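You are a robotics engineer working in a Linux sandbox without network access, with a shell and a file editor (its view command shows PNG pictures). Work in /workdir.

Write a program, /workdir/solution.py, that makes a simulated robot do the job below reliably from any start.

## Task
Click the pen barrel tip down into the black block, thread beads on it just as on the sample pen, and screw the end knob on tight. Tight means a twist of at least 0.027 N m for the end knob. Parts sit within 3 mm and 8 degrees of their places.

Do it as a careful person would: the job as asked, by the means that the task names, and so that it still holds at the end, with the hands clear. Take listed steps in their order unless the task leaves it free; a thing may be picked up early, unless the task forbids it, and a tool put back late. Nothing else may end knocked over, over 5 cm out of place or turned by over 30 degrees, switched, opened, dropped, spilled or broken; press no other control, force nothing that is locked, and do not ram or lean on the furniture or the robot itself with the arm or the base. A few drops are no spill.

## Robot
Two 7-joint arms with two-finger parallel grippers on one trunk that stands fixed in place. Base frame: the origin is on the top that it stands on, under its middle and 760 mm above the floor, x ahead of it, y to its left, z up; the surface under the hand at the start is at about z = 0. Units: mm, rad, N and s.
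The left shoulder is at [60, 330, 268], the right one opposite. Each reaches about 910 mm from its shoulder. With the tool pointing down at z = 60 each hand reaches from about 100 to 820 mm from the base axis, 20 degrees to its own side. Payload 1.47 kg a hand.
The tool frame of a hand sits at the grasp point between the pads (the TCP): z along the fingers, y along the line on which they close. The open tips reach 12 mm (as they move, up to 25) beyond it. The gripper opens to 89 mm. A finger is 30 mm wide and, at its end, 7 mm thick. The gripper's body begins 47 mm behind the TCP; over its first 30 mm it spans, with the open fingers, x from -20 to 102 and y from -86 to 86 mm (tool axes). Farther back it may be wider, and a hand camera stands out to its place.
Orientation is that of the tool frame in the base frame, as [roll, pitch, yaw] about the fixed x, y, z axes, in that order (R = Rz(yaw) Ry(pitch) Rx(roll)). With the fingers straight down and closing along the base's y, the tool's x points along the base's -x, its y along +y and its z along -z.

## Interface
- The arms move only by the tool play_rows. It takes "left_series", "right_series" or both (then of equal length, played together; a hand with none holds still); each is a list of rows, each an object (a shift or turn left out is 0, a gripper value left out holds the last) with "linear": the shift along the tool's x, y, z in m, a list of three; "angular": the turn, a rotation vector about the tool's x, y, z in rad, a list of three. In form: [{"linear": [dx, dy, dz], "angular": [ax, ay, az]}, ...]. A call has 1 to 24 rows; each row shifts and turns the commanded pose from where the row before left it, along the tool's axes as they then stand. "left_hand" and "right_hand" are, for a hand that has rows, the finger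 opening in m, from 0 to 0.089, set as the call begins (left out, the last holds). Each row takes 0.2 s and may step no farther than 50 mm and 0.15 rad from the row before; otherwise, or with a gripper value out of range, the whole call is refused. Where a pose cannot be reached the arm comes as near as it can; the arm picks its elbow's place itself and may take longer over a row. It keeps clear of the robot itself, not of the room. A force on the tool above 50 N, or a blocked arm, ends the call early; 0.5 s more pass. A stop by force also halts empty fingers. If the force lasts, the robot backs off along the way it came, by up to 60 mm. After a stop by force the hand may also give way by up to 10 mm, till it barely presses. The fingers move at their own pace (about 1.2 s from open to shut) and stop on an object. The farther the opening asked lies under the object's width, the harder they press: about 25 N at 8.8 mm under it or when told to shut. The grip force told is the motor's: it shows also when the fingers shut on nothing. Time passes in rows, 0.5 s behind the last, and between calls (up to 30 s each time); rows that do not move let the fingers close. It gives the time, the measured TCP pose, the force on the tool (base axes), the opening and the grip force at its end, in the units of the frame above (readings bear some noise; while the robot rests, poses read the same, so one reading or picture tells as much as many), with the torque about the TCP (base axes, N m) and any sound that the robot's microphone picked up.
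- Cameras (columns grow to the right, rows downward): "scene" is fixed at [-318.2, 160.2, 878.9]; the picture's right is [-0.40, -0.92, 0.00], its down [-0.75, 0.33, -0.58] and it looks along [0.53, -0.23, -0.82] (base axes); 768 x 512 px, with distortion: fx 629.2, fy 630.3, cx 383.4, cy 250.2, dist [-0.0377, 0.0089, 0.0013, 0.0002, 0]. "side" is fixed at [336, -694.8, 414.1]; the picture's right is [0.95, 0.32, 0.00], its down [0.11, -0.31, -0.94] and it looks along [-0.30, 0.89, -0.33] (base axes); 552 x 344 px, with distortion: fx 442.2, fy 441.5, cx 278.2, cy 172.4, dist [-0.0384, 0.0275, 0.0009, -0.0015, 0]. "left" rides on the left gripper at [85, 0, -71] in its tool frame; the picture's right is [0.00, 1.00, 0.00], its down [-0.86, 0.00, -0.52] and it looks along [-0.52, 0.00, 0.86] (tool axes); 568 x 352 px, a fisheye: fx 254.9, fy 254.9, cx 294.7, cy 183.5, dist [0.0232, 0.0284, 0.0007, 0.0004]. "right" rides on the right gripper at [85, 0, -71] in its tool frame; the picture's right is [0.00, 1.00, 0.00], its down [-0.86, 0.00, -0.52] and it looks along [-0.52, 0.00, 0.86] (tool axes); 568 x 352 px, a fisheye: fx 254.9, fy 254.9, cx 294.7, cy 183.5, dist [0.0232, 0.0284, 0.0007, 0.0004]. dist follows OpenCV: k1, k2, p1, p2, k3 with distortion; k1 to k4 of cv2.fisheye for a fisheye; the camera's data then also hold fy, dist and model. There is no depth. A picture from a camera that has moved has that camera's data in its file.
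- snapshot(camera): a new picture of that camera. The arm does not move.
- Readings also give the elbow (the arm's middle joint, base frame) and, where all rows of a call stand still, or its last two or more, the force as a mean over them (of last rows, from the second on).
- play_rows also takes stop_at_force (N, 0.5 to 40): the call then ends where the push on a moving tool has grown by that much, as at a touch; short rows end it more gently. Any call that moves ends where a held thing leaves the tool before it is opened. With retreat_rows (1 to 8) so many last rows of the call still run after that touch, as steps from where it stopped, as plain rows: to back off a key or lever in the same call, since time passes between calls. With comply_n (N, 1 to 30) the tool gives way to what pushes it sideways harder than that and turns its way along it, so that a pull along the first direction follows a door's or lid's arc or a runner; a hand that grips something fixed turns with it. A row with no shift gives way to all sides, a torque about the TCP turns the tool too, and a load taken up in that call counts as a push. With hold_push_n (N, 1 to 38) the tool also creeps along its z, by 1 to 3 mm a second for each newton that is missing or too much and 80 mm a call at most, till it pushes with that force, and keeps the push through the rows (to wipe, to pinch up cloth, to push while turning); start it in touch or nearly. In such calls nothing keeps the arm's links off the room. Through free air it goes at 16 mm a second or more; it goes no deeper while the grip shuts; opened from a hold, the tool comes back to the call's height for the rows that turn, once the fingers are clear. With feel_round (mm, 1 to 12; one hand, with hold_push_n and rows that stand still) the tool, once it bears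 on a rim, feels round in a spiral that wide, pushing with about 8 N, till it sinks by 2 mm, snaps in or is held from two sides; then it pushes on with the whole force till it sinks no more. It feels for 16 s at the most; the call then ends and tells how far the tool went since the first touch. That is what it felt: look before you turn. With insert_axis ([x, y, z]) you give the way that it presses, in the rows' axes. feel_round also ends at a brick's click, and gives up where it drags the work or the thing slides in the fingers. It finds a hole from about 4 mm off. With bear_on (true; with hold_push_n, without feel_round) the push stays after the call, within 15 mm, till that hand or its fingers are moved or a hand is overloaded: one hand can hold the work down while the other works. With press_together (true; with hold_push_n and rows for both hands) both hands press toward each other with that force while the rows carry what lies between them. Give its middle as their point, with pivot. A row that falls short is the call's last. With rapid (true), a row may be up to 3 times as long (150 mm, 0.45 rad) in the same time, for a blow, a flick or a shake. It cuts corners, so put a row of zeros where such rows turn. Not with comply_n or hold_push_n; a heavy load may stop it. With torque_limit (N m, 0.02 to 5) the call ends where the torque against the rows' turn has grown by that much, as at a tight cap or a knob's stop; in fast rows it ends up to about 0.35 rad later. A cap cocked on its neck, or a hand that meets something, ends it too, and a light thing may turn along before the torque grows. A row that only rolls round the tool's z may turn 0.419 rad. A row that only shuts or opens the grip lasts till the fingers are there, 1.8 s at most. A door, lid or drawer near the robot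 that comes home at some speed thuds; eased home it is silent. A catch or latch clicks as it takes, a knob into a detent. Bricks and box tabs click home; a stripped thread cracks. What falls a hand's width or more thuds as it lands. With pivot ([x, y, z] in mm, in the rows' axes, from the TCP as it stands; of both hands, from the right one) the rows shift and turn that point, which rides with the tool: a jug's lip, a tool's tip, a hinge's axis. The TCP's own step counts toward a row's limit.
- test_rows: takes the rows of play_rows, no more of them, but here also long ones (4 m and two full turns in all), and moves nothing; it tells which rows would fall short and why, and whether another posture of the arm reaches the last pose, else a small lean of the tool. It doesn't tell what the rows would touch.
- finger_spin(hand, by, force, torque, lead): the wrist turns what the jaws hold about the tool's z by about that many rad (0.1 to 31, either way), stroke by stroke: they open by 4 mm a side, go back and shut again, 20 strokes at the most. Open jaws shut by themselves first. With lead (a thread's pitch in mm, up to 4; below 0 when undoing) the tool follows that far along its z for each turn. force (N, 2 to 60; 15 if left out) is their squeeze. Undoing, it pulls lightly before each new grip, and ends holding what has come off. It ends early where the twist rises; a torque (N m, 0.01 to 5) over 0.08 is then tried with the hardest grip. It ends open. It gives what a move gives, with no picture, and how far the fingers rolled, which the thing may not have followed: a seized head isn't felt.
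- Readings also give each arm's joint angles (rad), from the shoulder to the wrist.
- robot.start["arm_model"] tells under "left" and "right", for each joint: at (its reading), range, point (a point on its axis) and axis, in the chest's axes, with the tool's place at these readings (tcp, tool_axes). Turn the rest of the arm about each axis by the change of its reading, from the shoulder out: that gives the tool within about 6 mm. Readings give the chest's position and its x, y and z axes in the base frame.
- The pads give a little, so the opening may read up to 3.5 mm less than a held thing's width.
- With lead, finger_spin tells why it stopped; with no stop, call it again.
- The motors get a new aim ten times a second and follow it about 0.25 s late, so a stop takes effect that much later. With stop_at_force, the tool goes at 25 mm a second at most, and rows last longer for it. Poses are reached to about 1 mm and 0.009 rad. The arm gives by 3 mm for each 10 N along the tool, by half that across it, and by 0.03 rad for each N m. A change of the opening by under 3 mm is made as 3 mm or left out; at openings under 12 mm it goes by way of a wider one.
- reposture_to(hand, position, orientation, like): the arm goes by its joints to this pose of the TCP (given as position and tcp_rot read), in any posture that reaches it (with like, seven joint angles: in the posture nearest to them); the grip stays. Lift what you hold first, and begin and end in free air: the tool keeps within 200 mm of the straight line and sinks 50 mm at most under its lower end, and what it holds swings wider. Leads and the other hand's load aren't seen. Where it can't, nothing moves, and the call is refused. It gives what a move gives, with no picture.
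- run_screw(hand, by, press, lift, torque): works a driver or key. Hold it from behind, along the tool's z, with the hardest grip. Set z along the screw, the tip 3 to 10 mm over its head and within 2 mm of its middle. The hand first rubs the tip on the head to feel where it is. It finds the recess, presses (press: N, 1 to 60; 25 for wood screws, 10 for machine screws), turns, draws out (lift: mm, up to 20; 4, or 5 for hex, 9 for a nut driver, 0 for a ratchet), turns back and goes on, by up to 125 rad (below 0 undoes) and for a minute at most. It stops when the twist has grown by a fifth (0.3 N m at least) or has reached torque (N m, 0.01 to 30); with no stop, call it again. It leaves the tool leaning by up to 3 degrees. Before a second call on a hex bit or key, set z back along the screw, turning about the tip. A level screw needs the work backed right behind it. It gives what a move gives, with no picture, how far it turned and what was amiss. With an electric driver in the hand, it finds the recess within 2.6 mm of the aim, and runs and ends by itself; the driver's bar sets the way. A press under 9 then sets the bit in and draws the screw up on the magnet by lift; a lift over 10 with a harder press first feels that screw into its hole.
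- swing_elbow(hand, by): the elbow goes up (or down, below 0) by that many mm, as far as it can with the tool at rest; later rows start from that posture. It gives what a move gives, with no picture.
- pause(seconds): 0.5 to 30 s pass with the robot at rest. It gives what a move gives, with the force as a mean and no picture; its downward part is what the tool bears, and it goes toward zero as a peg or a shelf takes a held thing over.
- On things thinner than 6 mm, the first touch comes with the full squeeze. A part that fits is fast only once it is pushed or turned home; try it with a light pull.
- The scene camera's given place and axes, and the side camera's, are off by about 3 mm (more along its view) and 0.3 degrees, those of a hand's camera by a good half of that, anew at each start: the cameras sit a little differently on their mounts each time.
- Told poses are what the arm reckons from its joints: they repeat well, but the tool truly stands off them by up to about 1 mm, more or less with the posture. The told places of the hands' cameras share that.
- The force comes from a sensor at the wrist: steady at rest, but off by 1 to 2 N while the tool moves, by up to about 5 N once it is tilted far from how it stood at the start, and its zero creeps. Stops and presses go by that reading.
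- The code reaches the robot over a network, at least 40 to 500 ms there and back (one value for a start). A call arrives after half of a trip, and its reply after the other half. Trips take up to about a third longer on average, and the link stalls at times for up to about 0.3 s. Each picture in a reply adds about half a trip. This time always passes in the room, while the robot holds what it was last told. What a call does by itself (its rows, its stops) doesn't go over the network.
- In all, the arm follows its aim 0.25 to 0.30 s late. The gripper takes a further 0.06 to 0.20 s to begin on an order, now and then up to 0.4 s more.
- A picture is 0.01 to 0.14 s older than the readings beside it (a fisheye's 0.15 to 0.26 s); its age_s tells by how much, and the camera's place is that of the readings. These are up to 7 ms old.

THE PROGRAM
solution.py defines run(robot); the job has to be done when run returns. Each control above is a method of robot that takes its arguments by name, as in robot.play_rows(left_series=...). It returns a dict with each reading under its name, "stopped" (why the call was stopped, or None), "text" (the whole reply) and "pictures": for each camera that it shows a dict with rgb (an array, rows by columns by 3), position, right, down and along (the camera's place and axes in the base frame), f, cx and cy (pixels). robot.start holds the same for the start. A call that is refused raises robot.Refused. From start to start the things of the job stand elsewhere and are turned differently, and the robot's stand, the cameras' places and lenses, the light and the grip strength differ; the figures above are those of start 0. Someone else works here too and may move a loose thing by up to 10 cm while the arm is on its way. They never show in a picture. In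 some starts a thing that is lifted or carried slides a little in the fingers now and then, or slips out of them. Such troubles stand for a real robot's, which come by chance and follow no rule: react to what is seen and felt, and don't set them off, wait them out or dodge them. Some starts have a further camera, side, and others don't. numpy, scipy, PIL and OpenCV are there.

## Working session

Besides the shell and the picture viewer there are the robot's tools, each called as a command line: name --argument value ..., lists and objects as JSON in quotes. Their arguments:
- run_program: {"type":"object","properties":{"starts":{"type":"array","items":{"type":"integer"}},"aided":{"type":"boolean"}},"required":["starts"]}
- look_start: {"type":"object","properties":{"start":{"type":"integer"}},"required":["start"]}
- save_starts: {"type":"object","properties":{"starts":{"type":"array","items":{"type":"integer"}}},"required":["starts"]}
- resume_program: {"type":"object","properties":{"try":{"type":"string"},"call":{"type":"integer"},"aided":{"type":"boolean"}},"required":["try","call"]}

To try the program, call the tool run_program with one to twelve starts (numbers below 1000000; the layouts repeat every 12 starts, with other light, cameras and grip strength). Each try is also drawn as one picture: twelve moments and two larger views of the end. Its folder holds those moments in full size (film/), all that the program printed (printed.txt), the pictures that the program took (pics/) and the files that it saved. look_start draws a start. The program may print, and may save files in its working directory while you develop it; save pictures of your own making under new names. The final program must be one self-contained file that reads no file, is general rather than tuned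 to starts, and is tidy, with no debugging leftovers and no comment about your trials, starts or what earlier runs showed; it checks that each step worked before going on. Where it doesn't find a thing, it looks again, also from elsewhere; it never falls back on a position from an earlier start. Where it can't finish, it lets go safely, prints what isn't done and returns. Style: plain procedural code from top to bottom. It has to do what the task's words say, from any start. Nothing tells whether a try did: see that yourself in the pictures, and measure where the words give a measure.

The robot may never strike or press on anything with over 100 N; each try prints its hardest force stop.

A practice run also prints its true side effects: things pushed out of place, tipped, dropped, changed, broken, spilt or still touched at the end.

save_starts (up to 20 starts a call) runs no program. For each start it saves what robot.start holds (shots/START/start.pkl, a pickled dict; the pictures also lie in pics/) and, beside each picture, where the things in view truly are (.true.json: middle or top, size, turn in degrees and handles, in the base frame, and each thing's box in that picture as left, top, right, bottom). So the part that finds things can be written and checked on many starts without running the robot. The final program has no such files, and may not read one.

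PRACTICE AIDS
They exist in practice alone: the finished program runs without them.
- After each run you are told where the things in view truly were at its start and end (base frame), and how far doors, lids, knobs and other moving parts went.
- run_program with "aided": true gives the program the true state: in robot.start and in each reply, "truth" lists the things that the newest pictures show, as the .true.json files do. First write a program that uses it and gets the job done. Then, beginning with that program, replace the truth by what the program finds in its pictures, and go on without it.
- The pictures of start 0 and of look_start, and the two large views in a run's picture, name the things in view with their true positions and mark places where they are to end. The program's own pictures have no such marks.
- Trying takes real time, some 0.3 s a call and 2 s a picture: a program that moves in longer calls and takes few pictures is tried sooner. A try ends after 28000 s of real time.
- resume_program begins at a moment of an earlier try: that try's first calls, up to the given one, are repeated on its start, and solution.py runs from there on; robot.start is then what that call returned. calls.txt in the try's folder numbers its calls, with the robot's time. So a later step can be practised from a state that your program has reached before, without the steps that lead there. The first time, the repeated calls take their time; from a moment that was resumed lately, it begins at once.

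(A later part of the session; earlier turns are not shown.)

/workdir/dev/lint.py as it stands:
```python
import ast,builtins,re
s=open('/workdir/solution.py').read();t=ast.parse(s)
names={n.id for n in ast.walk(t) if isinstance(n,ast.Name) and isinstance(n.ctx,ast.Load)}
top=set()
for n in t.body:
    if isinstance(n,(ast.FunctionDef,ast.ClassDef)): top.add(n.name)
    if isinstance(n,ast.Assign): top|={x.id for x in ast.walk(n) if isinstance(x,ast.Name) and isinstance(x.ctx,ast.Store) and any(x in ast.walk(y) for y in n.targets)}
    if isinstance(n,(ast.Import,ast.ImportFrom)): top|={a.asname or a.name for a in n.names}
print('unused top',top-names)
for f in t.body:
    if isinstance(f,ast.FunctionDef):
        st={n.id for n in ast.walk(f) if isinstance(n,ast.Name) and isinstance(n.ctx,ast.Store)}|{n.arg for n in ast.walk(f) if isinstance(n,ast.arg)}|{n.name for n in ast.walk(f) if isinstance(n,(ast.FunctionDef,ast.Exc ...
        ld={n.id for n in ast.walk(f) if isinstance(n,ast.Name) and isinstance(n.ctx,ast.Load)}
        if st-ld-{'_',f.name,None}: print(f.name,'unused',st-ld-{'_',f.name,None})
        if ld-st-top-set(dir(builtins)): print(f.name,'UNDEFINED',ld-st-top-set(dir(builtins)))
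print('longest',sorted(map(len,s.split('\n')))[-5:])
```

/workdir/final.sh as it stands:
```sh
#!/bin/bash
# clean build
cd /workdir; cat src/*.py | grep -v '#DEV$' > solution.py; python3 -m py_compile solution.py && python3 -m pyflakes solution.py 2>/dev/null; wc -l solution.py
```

View /workdir/runs/037_start225/film.png

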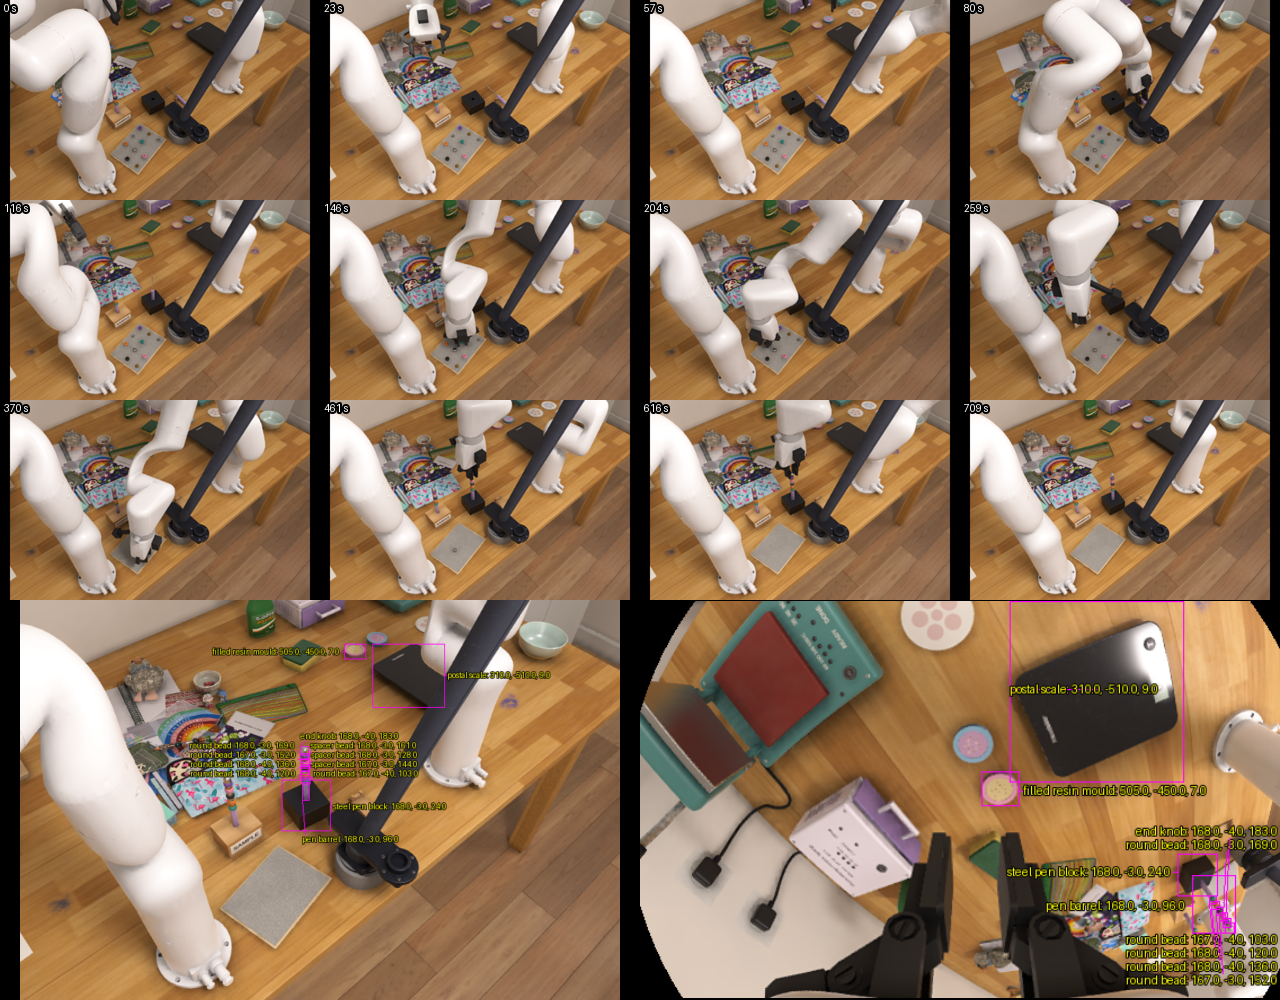

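```bash
cd /workdir && grep -v ' shot \| go [a-z]* score\|   want\|   extra' runs/037_start217/log.txt | cut -c1-150 | grep -v 'spin\|   ' | head -120
```

```text
  38.6 sample r76,-32,9 s77,21,69 r79,46,67 s81,4,15 r68,5,18 s80,5,14 r79,46,19 s76,21,70 r73,40,-22 k82,3,10
  78.0 block [102.75  17.75  48.  ] -4.38 6.78 TRUE steel [103.0, 18.0, 24.0] off [-0.2 -0.2 24. ] tilt 0
  78.0 barrel choices [(15, 'left', 15), (15, 'left', 25), (11, 'left', 35), (15, 'left', 5), (5, 'right', 15), (15, 'right', 25), (10, 'right', 35), 
 110.7 drift 0.07 room 54 for 54 pick_up_barrel [-0.67  0.16  2.15  2.01  0.12  1.25  1.42]
 110.7 barrel held True 12.80
 120.0 hole [0.62 0.5 ] 4.24 gap 12.80 az 145.62 -4.38
 139.5 feed True 35.84 [ 1.  -0.6  8.3]
 170.1 rod True 180.60
 186.2 grip 16.00 floor 0.10 now 0.20 [ 0.1  0.3 -0.2]
 193.6 aim round [ 3.49  0.06 19.6 ] 2.06 TRUE round [103.0, 18.0, 205.0] off [ 0.4 -0.  -0. ] tilt 0
 193.6 rod seen [-0.05  0.9 ] 2.81
 200.8 thread round depth 29.60 of 30 16.00
 203.4 on? round 0.80
 212.9 near spacer [0.9 0.9 0. ] [1.64 1.95 1.53] [76. 14. 69.] misfit 0.38 TRUE space [87.0, 107.0, 9.0] off [ 1.1  0.9 -0.2] tilt 0
 220.9 grip 12.80 floor 0.00 now 0.10 [0.1 0.1 0.2]
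 227.9 aim spacer [ 3.3  -0.12 22.35] 3.49 TRUE space [102.0, 19.0, 201.0] off [-0.2 -0.3 -0.4] tilt 0
 227.9 rod seen [-0.3  -0.15] 2.76
 235.1 thread spacer depth 30.10 of 30 12.80
 237.7 on? spacer 0.69
 247.5 near round [0.27 0.89 0.  ] [2.62 2.34 1.76] [77. 42. 60.] misfit 0.43 TRUE round [126.0, 193.0, 11.0] off [0.7 0.5 0.5] tilt 0
 255.2 grip 14.70 floor 0.30 now 0.40 [0.  0.3 0.3]
 262.2 aim round [ 3.6  0.  19.6] 1.99 TRUE round [103.0, 18.0, 203.0] off [0.5 0.3 0.5] tilt 1
 262.2 rod seen [0.6 0.3] 2.70
 269.4 thread round depth 30.90 of 30 14.70
 272.0 on? round 1.70
 288.4 grip 12.00 floor 0.20 now 0.40 [0.1 0.3 0.8]
 294.9 aim spacer [ 2.28 -0.12 22.45] 3.55 TRUE space [103.0, 19.0, 201.0] off [-0.1 -0.4 -0.6] tilt 1
 294.9 rod seen [-0.45  0.2 ] 2.46
 302.1 thread spacer depth 31.00 of 30 12.00
 304.7 on? spacer 0.76
 333.0 raked [ 22.02 -23.58  -0.12] [-1.4  0.2  3.6] None
 391.0 near round [ 0.33 -1.07  0.  ] [1.5  1.12 1.11] [68.  3. 11.] misfit 0.39 TRUE round [102.0, 210.0, 12.0] off [ 0.6 -0.8 -0.5] tilt 0
 398.9 grip 15.70 floor 0.33 now 0.43 [0.2 0.2 0.3]
 527.3 near round [-0.14 -0.27  0.  ] [1.71 1.6  1.52] [64.  3. 12.] misfit 0.43 TRUE round [58.0, 143.0, 12.0] off [ 0.3 -0.9 -0.5] tilt 0
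 535.1 grip 15.70 floor 0.30 now 0.30 [0.2 0.5 0.2]
 542.1 aim round [ 2.87  0.12 19.5 ] 1.92 TRUE round [102.0, 20.0, 205.0] off [ 0.5 -0.5 -0.5] tilt 0
 542.1 rod seen [-0.3  0.4] 2.58
 549.3 thread round depth 30.10 of 30 15.70
 551.9 on? round 2.57
 562.6 near spacer [0.41 0.55 0.  ] [2.79 3.17 2.13] [91.  1.  4.] misfit 0.79 TRUE space [128.0, 151.0, 9.0] off [ 0.6  0.2 -0.2] tilt 0
 570.3 grip 12.00 floor 0.00 now 0.10 [0.2 0.5 0.1]
 577.5 aim spacer [ 2.95 -0.18 22.35] 3.63 TRUE space [101.0, 19.0, 200.0] off [0.8 0.3 0.4] tilt 0
 584.7 thread spacer depth 30.50 of 30 12.00
 587.3 on? spacer 0.83
 600.1 near round [ 0.48 -0.27  0.  ] [1.92 1.72 1.37] [72. 40. 14.] misfit 0.58 TRUE round [40.0, 189.0, 12.0] off [ 0.7 -0.3 -0.5] tilt 0
 607.8 grip 16.00 floor 0.10 now 0.30 [0.5 0.6 0.6]
 614.9 rod seen [-0.2  -0.45] 2.74
 622.3 thread round depth 29.90 of 30 16.00
 624.8 on? round 1.76
 642.0 drift 1.46 room 30 for 32 come_near [ 1.98  0.22 -0.44  2.52 -0.37 -0.23 -1.18]
 649.8 drift 0.07 room 54 for 54 rake_out [ 1.93 -0.38 -0.32  2.5  -0.36  0.39 -1.25]
 706.8 raked [  9.03 -31.22  -5.22] [ 0.1 -0.5  3.2] None
 710.6 drift 2.05 room 54 for 54 rake_out [-0.43  0.67  2.15  2.42 -1.07  0.69 -0.77]
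 737.5 detour right 0.13 24 3
 770.7 drift 1.37 room 32 for 31 come_near [ 1.97  0.21 -0.46  2.54 -0.47 -0.23 -1.1 ]
 806.4 detour right 9.62 24 3
 850.0 grip 12.00 floor 0.08 now 0.28 [-0.3  0.3  1. ]
 855.6 put [123.95 163.78  11.13] True
 930.8 near spacer [-0.21  0.21  0.  ] [1.36 2.04 1.39] [77. 14. 66.] misfit 0.39 TRUE space [113.0, 158.0, 9.0] off [-0.6  0.1 -0.2] tilt 0
 938.4 grip 12.80 floor 0.00 now 0.00 [ 0.5  0.8 -0.1]
 946.8 rod seen [ 1.55 -2.7 ] 2.47
 953.8 thread spacer depth 21.20 of 21.50 12.80
 956.5 on? spacer 1.69
 976.4 grip 15.70 floor 0.10 now 0.20 [0.7 0.8 0.1]
 983.0 aim round [ 2.56  0.12 19.6 ] 1.93 TRUE round [102.0, 17.0, 204.0] off [ 1.  -0.2  0.1] tilt 1
 989.5 thread round depth 16.10 of 16.00 15.70
 991.9 on? round 1.24
1003.6 near knob [ 2.47 -4.19  0.  ] [0.38 0.47 0.61] [77.  3. 12.] misfit 1.86 TRUE end k [84.0, 191.0, 12.0] off [ 2.4 -4.3  0.5] tilt 0
1044.9 near knob [ 3.44 -4.27  0.  ] [0.4  0.44 0.6 ] [72.  3. 13.] misfit 2.11 TRUE end k [84.0, 191.0, 12.0] off [ 3.1 -4.3  0.5] tilt 0
1052.9 grip 12.80 floor 0.30 now 0.30 [0.2 0.5 0. ]
1060.0 aim knob [ 0.47  0.12 18.5 ] 3.11 TRUE end k [102.0, 17.0, 205.0] off [ 0.4 -0.2  0.6] tilt 1
1060.0 rod seen [-0.44  0.81] 2.40
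1064.4 knob touch -0.60
1068.2 knob pull stopped in row 6 (right hand): the force on the tool changed by as much as was asked; the commanded pose now lies on the row's line, 
1068.2 knob started [-0.06  0.24  0.4 ]
1279.0 knob end 36.41 TRUE end k [101.0, 18.0, 183.0] off [ 0.7 -0.8 -0.4] tilt 1
Done: the barrel is seated, 9 beads are threaded and the knob is tight.
```

```bash
cd /workdir && cp -r src v/src_037 && ./final.sh && python3 dev/lint.py && grep -n 'truth\|DEV\|open(\|pickle\|log(' solution.py | head; sed -n 1,420p solution.py
```

```text
1775 solution.py
unused top set()
longest [132, 132, 133, 135, 136]
602:    return np.array([20 * np.log(lab[0] + 16), *(100 * lab[1:] / (lab[0] + 16))])
738:        light = np.log(colours(view, project(view, points))[..., 0] + 8)
"""Assemble a beaded pen: seat the barrel in the block, thread the beads as on the sample, screw the knob on.

Lengths are in mm and in the base frame unless a name says otherwise; azimuths and leans are in degrees.
"""
import cv2
import numpy as np
from scipy import ndimage
from scipy.optimize import linear_sum_assignment
from scipy.spatial.transform import Rotation

UP = np.array([0.0, 0.0, 1.0])
OTHER = {"left": "right", "right": "left"}
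SIDE = {"left": 1.0, "right": -1.0}


class Trouble(Exception):
    """A step cannot be done."""


# ---------------------------------------------------------------- arm geometry

# Joint places of the right arm stretched straight up, from its shoulder; the left arm is its mirror image.
JOINTS = np.array([[0, 0, 0], [0, 0, 0], [0, 0, 293], [52.5, 0, 293],
                   [-25, 0, 635.5], [-25, 0, 635.5], [-101, 0, 732.5]])
TCP_STRETCHED = np.array([-101, 0, 882.3])
JOINT_LOW = np.array([-3.054, -2.024, -3.054, -0.052, -3.054, -1.658, -3.054])
JOINT_HIGH = np.array([3.054, 2.059, 3.054, 3.159, 3.054, 3.106, 3.054])
ARM_FOOT = [10, 30, 70, 100, 155], [63, 65, 65, 52, 45]  # heights, and the radius to keep out of at each
TIP = 25.0  # how far the nearly shut fingers reach past the TCP

# Balls that cover the links: link, x, y, z, radius.
LINK_BALLS = np.array([
    [1, 0, 0, -110, 44], [1, 0, -10, -60, 45], [1, 0, -22, 0, 46],
    [2, 0, 25, 0, 47], [2, 0, 76, 0, 48], [2, 0, 78, 55, 48], [2, 0, 76, 108, 48], [2, 0, 38, 108, 47],
    [2, 0, 0, 108, 48], [2, 0, 0, 150, 47],
    [3, 0, 0, 190, 47], [3, 12, 5, 240, 47], [3, 52.5, 15, 293, 46],
    [4, 52.5, -30, 293, 44], [4, 52.5, -72, 293, 42], [4, 25, -72, 335, 42], [4, -10, -68, 380, 42],
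    [4, -25, -30, 400, 42], [4, -25, 0, 410, 42], [4, -25, 0, 450, 40],
    [5, -25, 0, 490, 40], [5, -25, -20, 525, 40], [5, -25, -55, 560, 36], [5, -25, -68, 600, 34],
    [5, -25, -62, 635.5, 38],
    [6, -25, -15, 635.5, 40], [6, -25, 12, 635.5, 38], [6, -63, 0, 630, 42], [6, -101, 0, 625, 40],
    [6, -65, 0, 665, 38], [6, -101, 0, 665, 39], [6, -101, 0, 700, 39]])
# Balls that cover the gripper and its camera, in the tool frame: x, y, z, radius.
HAND_BALLS = np.array(
    [[0, 0, -160, 39], [0, 47, -163, 10], [0, -47, -163, 10], [0, 16, -125, 37], [0, -16, -125, 37],
     [2, 20, -95, 33], [2, -20, -95, 33], [5, 26, -64, 28], [5, -26, -64, 28], [5, 0, -64, 27],
     [-40, 0, -88, 21], [-40, 0, -104, 21], [93, 0, -78, 21], [70, 0, -98, 10], [52, 0, -110, 10]], float)


def hand_balls(gap):
    """The gripper's balls with the fingers at this opening."""
    half = gap / 2
    back = 12 * (gap / 89) ** 2
    knuckle = 50 + 0.3 * gap
    one = [[0, knuckle, -42, 9], [0, half + 26, -25, 11], [0, half + 10, -25, 14]]
    one += [[x, half + 7, z - back, 8] for x in (-8, 8) for z in (-4, 7)]
    one += [[x, half + 3.5, TIP - 4 - back, 4.5] for x in (-11, 0, 11)]
    one = np.array(one, float)
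    return np.vstack([HAND_BALLS, one, one * [1, -1, 1, 1]])


def link_frames(hand, q):
    """Rotation and shift of each link against the stretched arm, for joint angles of shape (..., 7)."""
    q = np.asarray(q, float)
    rot = np.broadcast_to(np.eye(3), q.shape[:-1] + (3, 3))
    shift = np.broadcast_to([60, 330 * SIDE[hand], 268.0], q.shape[:-1] + (3,))
    rots, shifts = [rot], [shift]
    for i in range(7):
        c, s = np.cos(q[..., i]), np.sin(q[..., i])
        turn = np.zeros(rot.shape)
        if i % 2 == 0:
            s = -SIDE[hand] * s
            turn[..., 0, 0], turn[..., 0, 1], turn[..., 1, 0], turn[..., 1, 1], turn[..., 2, 2] = c, -s, s, c, 1
        else:
            turn[..., 0, 0], turn[..., 0, 2], turn[..., 2, 0], turn[..., 2, 2], turn[..., 1, 1] = c, s, -s, c, 1
        new = rot @ turn
        shift = shift + (rot - new) @ JOINTS[i]
        rot = new
        rots.append(rot)
        shifts.append(shift)
    return np.stack(rots, -3), np.stack(shifts, -2)


def tool_pose(hand, q):
    rots, shifts = link_frames(hand, q)
    return rots[..., 7, :, :] @ TCP_STRETCHED + shifts[..., 7, :], rots[..., 7, :, :] * [-1, -1, 1]


def solve_joints(hand, q, place, axes, rounds=25):
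    """The joint angles nearest to q that give a tool pose, as the arm itself picks them, and the miss in mm."""
    q = np.array(q, float)
    spin = np.array([[0, 0, -SIDE[hand]] if i % 2 == 0 else [0, 1, 0] for i in range(7)])
    for _ in range(rounds + 1):
        rots, shifts = link_frames(hand, q)
        at = rots[..., 7, :, :] @ TCP_STRETCHED + shifts[..., 7, :]
        twist = axes @ np.swapaxes(rots[..., 7, :, :] * [-1, -1, 1], -1, -2)
        turn = Rotation.from_matrix(twist.reshape(-1, 3, 3)).as_rotvec().reshape(at.shape)
        error = np.concatenate([(place - at) / 300, turn], -1)
        miss = 300 * np.linalg.norm(error, axis=-1)
        if miss.max() < 0.05:
            break
        axis = np.einsum("...jab,jb->...ja", rots[..., :7, :, :], spin)
        point = np.einsum("...jab,jb->...ja", rots[..., :7, :, :], JOINTS) + shifts[..., :7, :]
        columns = np.concatenate([np.cross(axis, at[..., None, :] - point) / 300, axis], -1)
        gram = np.swapaxes(columns, -1, -2) @ columns + 1e-4 * np.eye(6)
        step = (columns @ np.linalg.solve(gram, error[..., None]))[..., 0]
        q += step / np.maximum(1, np.abs(step).max(-1, keepdims=True) / 0.3)
    return q, miss


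def arm_balls(hand, q, gap, load=None):
    """Centres and radii of the balls of an arm, its gripper and what it holds."""
    rots, shifts = link_frames(hand, q)
    link = LINK_BALLS[:, 0].astype(int)
    local = LINK_BALLS[:, 1:4] * [1, -SIDE[hand], 1]
    arm = np.einsum("...nab,nb->...na", rots[..., link, :, :], local) + shifts[..., link, :]
    tool = hand_balls(gap) if load is None else np.vstack([hand_balls(gap), load])
    held = np.einsum("...ab,nb->...na", rots[..., 7, :, :], tool[:, :3] * [-1, -1, 1] + TCP_STRETCHED)
    return np.concatenate([arm, held + shifts[..., 7:, :]], -2), np.concatenate([LINK_BALLS[:, 4], tool[:, 3]])


def post_distance(points, at, radius, top):
    """Distance from points to an upright cylinder that stands on the table."""
    out = np.hypot(points[..., 0] - at[0], points[..., 1] - at[1]) - radius
    over = points[..., 2] - top
    return np.hypot(np.maximum(out, 0), np.maximum(over, 0)) + np.minimum(np.maximum(out, over), 0)


def box_distance(points, middle, half, yaw=0.0):
    d = np.abs((points - middle) @ about_z(yaw)) - half
    return np.linalg.norm(np.maximum(d, 0), axis=-1) + np.minimum(d.max(-1), 0)


def trunk_distance(points):
    """Distance from points to the mast, with its plate and foot, and to the feet of the arms."""
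    lean = np.array([-0.235, 0, 0.972])
    d = points - [0, 0, 112]
    pole = np.linalg.norm(d - np.maximum(d @ lean, 0)[..., None] * lean, axis=-1) - 22
    parts = [pole, box_distance(points, [-20, 0, 102], [92, 28, 11]), box_distance(points, [-72, 2, 112], [36, 36, 21]),
             post_distance(points, (0, 0), 51, 52), post_distance(points, (0, 0), 42, 92)]
    for y in (330, -330):
        parts.append(post_distance(points, (60, y), np.interp(points[..., 2], *ARM_FOOT), 155))
        parts.append(box_distance(points, [0, y, 25], [40, 30, 25]))
    return np.min(parts, 0)


def about_z(degrees):
    return Rotation.from_euler("z", degrees, degrees=True).as_matrix()


def heading(degrees):
    return np.array([np.cos(np.radians(degrees)), np.sin(np.radians(degrees)), 0.0])


def azimuth(v):
    return np.degrees(np.arctan2(v[1], v[0]))


def tool_axes(toward, lean=0.0):
    """Fingers down, the camera's side toward an azimuth, the hand leaning over to that side."""
    c, s = np.cos(np.radians(lean)), np.sin(np.radians(lean))
    x, z = heading(toward) * c - UP * s, -heading(toward) * s - UP * c
    return np.stack([x, np.cross(z, x), z], 1)


# ---------------------------------------------------------------- planning and moving

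NOW = {}    # the newest readings
ROOM = {}   # name: (middle, half sizes, yaw) of the things that the arms keep clear of
LOAD = {}   # hand: balls of what it holds, in the tool frame
TAKEN = {}  # hand: the way down by which it took what it holds
SLIPS = []  # the places where a thing left a hand by itself
PARK = np.array([-1.57, 0.1, 1.0, 1.7, 0, 1.4, 1.5])  # a posture out of the other arm's way


def note(reply):
    NOW.update({key: value for key, value in reply.items() if key != "pictures"})
    for hand in list(LOAD):
        if gap(hand) < 3 or "left the tool" in (reply.get("stopped") or ""):
            del LOAD[hand]
            SLIPS.append(pose(hand)[0] * [1, 1, 0])
    return reply


def pose(hand):
    return np.array(NOW[hand + "_position"], float), Rotation.from_euler("xyz", NOW[hand + "_tcp_rot"]).as_matrix()


def joints(hand):
    return np.array(NOW[hand + "_joint angles"], float)


def gap(hand):
    return NOW[hand + "_finger_gap"]


def force(hand):
    return np.array(NOW[hand + "_force"], float)


def clearance(hand, q, opening, spare=(), other=None):
    """The least room that an arm has in postures q, with less asked of the fingers; they may touch things named in spare."""
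    points, radii = arm_balls(hand, q, opening, LOAD.get(hand))
    link = np.concatenate([LINK_BALLS[:, 0], np.full(len(radii) - len(LINK_BALLS), 7)])
    slim = np.arange(len(radii)) >= len(LINK_BALLS) + len(HAND_BALLS)
    room = np.where(link >= 3, trunk_distance(points) - radii + 8 * slim, 999)
    room = np.minimum(room, np.where(slim, 999, points[..., 2] - radii - np.where(link < 7, 60, 15)))
    clutter = np.maximum(np.abs(points[..., 1]) - 420, points[..., 0] - 640) > 0
    room = np.minimum(room, np.where(clutter, points[..., 2] - radii - 280, 999))
    for name, box in ROOM.items():
        room = np.minimum(room, box_distance(points, *box) - radii + 5 * (link == 7) + (999 if name in spare else 8) * slim)
    least = room.min(-1)
    if other is None:
        other = (joints(OTHER[hand]), gap(OTHER[hand]))
    far_points, far_radii = arm_balls(OTHER[hand], *other, LOAD.get(OTHER[hand]))
    far_points, far_radii = far_points.astype(np.float32), far_radii.astype(np.float32)
    outer = points[..., link >= 3, :].astype(np.float32)
    apart = (outer ** 2).sum(-1)[..., None] + (far_points ** 2).sum(-1) - 2 * outer @ far_points.T
    apart = (np.sqrt(np.maximum(apart, 0)) - far_radii).min(-1) - radii[link >= 3]
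    own = np.linalg.norm(points[..., link >= 6, None, :] - points[..., None, link <= 2, :], axis=-1)
    own = (own - radii[link <= 2]).min(-1) - radii[link >= 6]
    return np.minimum(least, np.minimum(apart.min(-1) - 10, own.min(-1)))


def joint_room(q):
    return np.minimum(q - JOINT_LOW, JOINT_HIGH - q).min(-1)


def first_guesses(hand, place, axes):
    """Rough postures for a tool pose, with the elbow swung various ways."""
    wrist = place - 247 * axes[:, 2] - [60, 330 * SIDE[hand], 268]
    face = -SIDE[hand] * np.arctan2(wrist[1], wrist[0])
    guesses = [[face + swing, bend, roll, 1.9, 0, 1.2, 0] for swing, bend, roll in
               [(0, 0.2, 0), (-0.6, 0.4, 0.7), (-1.1, 0.7, 1.3), (-1.6, 0.5, 1.8), (0.6, 0.4, -0.7),
                (0.6, -0.5, -0.5), (-0.6, -0.5, 0.5), (-1.4, -0.4, 1.4), (-2.2, 0.3, 2.2)]]
    guesses = np.array(guesses, float)
    _, now = tool_pose(hand, guesses)
    level = Rotation.from_matrix(np.swapaxes(now, 1, 2) @ axes).as_quat()
    spin = 2 * np.arctan2(level[:, 2], level[:, 3])
    guesses[:, 6] = (-SIDE[hand] * spin + np.pi) % (2 * np.pi) - np.pi
    return guesses


def plan(hand, ways, opening, spare=(), enough=30.0, other=None):
    """Rate ways (lists of tool poses), each from several postures. Gives (score, way's index, first posture), best first."""
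    if not ways:
        return []
    q = np.concatenate([first_guesses(hand, *way[0]) for way in ways])
    which = np.repeat(np.arange(len(ways)), len(q) // len(ways))
    places = np.array([[p for p, _ in way] for way in ways], float)[which]
    axes = np.array([[a for _, a in way] for way in ways])[which]
    q, miss = solve_joints(hand, q, places[:, 0], axes[:, 0], 40)
    q = (q + np.pi) % (2 * np.pi) - np.pi
    keep = (miss < 1) & (joint_room(q) > 0.1)
    if not keep.any():
        return []
    q, which, places, axes = q[keep], which[keep], places[keep], axes[keep]
    first = q.copy()
    score = np.minimum(clearance(hand, q, opening, spare, other), enough)
    slack = joint_room(q)
    for k in range(1, places.shape[1]):
        turn = Rotation.from_matrix(np.swapaxes(axes[:, k - 1], 1, 2) @ axes[:, k]).as_rotvec()
        shift = places[:, k] - places[:, k - 1]
        count = int(max(np.linalg.norm(shift, axis=1).max() / 30, np.linalg.norm(turn, axis=1).max() / 0.15)) + 1
        for part in np.arange(1, count + 1) / count:
            q, miss = solve_joints(hand, q, places[:, k - 1] + part * shift,
                                   axes[:, k - 1] @ Rotation.from_rotvec(part * turn).as_matrix(), 3)
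            score = np.minimum(score, clearance(hand, q, opening, spare, other) - miss)
            slack = np.minimum(slack, joint_room(q))
    score -= 200 * np.maximum(0.2 - slack, 0) + np.abs(q - first).max(1) + 0.5 * np.abs(first - joints(hand)).max(1)
    return [(score[i], which[i], first[i]) for i in np.argsort(-score)]


def rows_between(start, end, step=40.0, turn=0.14):
    (p0, a0), (p1, a1) = start, end
    spin = Rotation.from_matrix(a0.T @ a1).as_rotvec()
    count = int(max(np.linalg.norm(p1 - p0) / step, np.linalg.norm(spin) / turn)) + 1
    return [{"linear": ((p1 - p0) @ a0 @ Rotation.from_rotvec(spin * k / count).as_matrix() / count / 1000).tolist(),
             "angular": (spin / count).tolist()} for k in range(count)]


def play(robot, hand, rows, opening=None, **more):
    """Play rows on one hand; gives the reason for an early end, or None."""
    if opening is not None:
        more[hand + "_hand"] = opening / 1000
    for k in range(0, len(rows), 24):
        reply = note(robot.play_rows(**{hand + "_series": rows[k:k + 24]}, **more))
        if reply["stopped"]:
            return reply["stopped"]
    return None


def move(robot, hand, place, axes=None, step=40.0, **more):
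    """Move the tool along a straight line."""
    start = pose(hand)
    end = (np.asarray(place, float), start[1] if axes is None else axes)
    return play(robot, hand, rows_between(start, end, step), **more)


def shift(robot, hand, by, **more):
    return move(robot, hand, pose(hand)[0] + by, **more)


def settle(robot, hand, place, axes, **more):
    """Come down to a pose in two legs: the arm ignores very short moves, so the second leg takes out the first's miss."""
    return move(robot, hand, place + 3 * UP, axes, **more) or move(robot, hand, place, axes, **more)


def set_fingers(robot, hand, opening):
    play(robot, hand, [{}], opening)


def reposture(robot, hand, goal, depth=0):
    """Go straight by the joints, in legs short enough that the tool swings little."""
    start = joints(hand)
    places, axes = tool_pose(hand, np.linspace(start, goal, 9))
    swing = np.linalg.norm(places - np.linspace(places[0], places[-1], 9), axis=1).max()
    if swing < 120 and places[:, 2].min() > min(places[0, 2], places[-1, 2]) - 30:
        try:
            return note(robot.reposture_to(hand=hand, position=places[-1].tolist(), like=list(map(float, goal)),
                                           orientation=Rotation.from_matrix(axes[-1]).as_euler("xyz").tolist()))["stopped"]
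        except robot.Refused:
            pass
    if depth == 3:
        return "no way"
    return reposture(robot, hand, (start + goal) / 2, depth + 1) or reposture(robot, hand, goal, depth + 1)


def leg_room(hand, start, end, lowest):
    """Postures along a straight leg by the joints, and the room in each; the tool is to stay about as high as lowest."""
    q = np.linspace(start, end, int(np.abs(end - start).max() / 0.07) + 2)
    return q, np.min([clearance(hand, q, gap(hand)), 30 + tool_pose(hand, q)[0][:, 2] - lowest, 500 * joint_room(q)], 0)


def detour(hand, start, goal, wanted, lowest):
    """A route through random postures, grown from both its ends till they meet and then cut short; or None."""
    chance = np.random.default_rng(0)
    trees = [[[start]], [[goal]]]
    for k in range(400):
        target = (start + goal) / 2 + chance.normal(0, 0.3 + k / 400, 7)
        for routes in (trees[k % 2], trees[1 - k % 2]):
            route = min(routes, key=lambda route: np.linalg.norm(route[-1] - target))
            q, room = leg_room(hand, route[-1], target, lowest)
            free = np.cumprod(room[1:] >= wanted).sum()
            target = q[free]
            routes.append(route + [target])
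        if free == len(q) - 1:
            stops, route = trees[0][-1][1:] + trees[1][-1][-2::-1], [start]
            while stops:
                clear = [i for i, stop in enumerate(stops) if leg_room(hand, route[-1], stop, lowest)[1].min() >= wanted]
                route.append(stops[max(clear, default=0)])
                stops = stops[max(clear, default=0) + 1:]
            return route
    return None


def travel(robot, hand, goal):
    """Take the arm to a posture, by a detour if the direct way is not clear. Gives the reason for an early end, or None."""
    start, goal = joints(hand), np.asarray(goal, float)
    between = np.linspace(start, goal, 4)
    places, axes = tool_pose(hand, between)
    lowest = min(places[0, 2], places[-1, 2], 200)
    wanted = min(24, leg_room(hand, start, goal, lowest)[1][[0, -1]].min() - 1)
    line = np.linspace(places[0], places[-1], 4)[1:3]
    route, most = None, -np.inf
    for out in (None, [0, 0, 0], [0, 0, 60], [70, 0, 40], [140, 0, 60], [70, 0, 130], [220, 0, 100]):
        stops = [start, *(solve_joints(hand, between[1:3], line + out, axes[1:3])[0] if out else []), goal]
        room = min(leg_room(hand, *leg, lowest)[1].min() for leg in zip(stops, stops[1:]))
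        if room > most:
            route, most = stops, room
        if room >= wanted:
            break
    if most < min(wanted, 14):
        route = detour(hand, start, goal, min(wanted, 14), lowest) or detour(hand, start, goal, min(wanted, 7), lowest)
    if not route:
        return "no way"
    for stop in route[1:]:
        stopped = reposture(robot, hand, stop)
        if stopped:
            return stopped
    return None


def arrived(hand, place, axes, within=3.0):
    at, now = pose(hand)
    return np.linalg.norm(at - place) < within and Rotation.from_matrix(now.T @ axes).magnitude() < 0.04


def in_reach(robot, hand, way):
    """Whether the arm, which keeps a margin of its own from the robot's body, would follow a way from where it stands."""
    stops = [pose(hand), *way[1:]]
    rows = [row for start, end in zip(stops, stops[1:]) for row in rows_between(start, end)]
    return "fall short" not in robot.test_rows(**{hand + "_series": rows})["text"]


def go(robot, hand, ways, spare=(), least=12.0, tested=False):
    """Take a hand to the start of the best of some ways, and give that way; None if there is none."""
    failed, barred = 0, []
    for score, which, posture in plan(hand, ways, gap(hand), spare):
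        if score < least or failed == 4:
            break
        if which in barred:
            continue
        if not travel(robot, hand, posture) and arrived(hand, *ways[which][0], within=10):
            if not tested or in_reach(robot, hand, ways[which]):
                return ways[which]
            barred.append(which)
        failed += 1
    return None


def park(robot, hand):
    if np.abs(joints(hand) - PARK).max() > 0.1 and travel(robot, hand, PARK):
        raise Trouble(f"the {hand} arm cannot get out of the way")


def touch_down(robot, hand, most, push=2.0):
    """Go down slowly until the hand meets something, and tell whether it did."""
    return shift(robot, hand, -most * UP, step=1.2, stop_at_force=push) is not None
```

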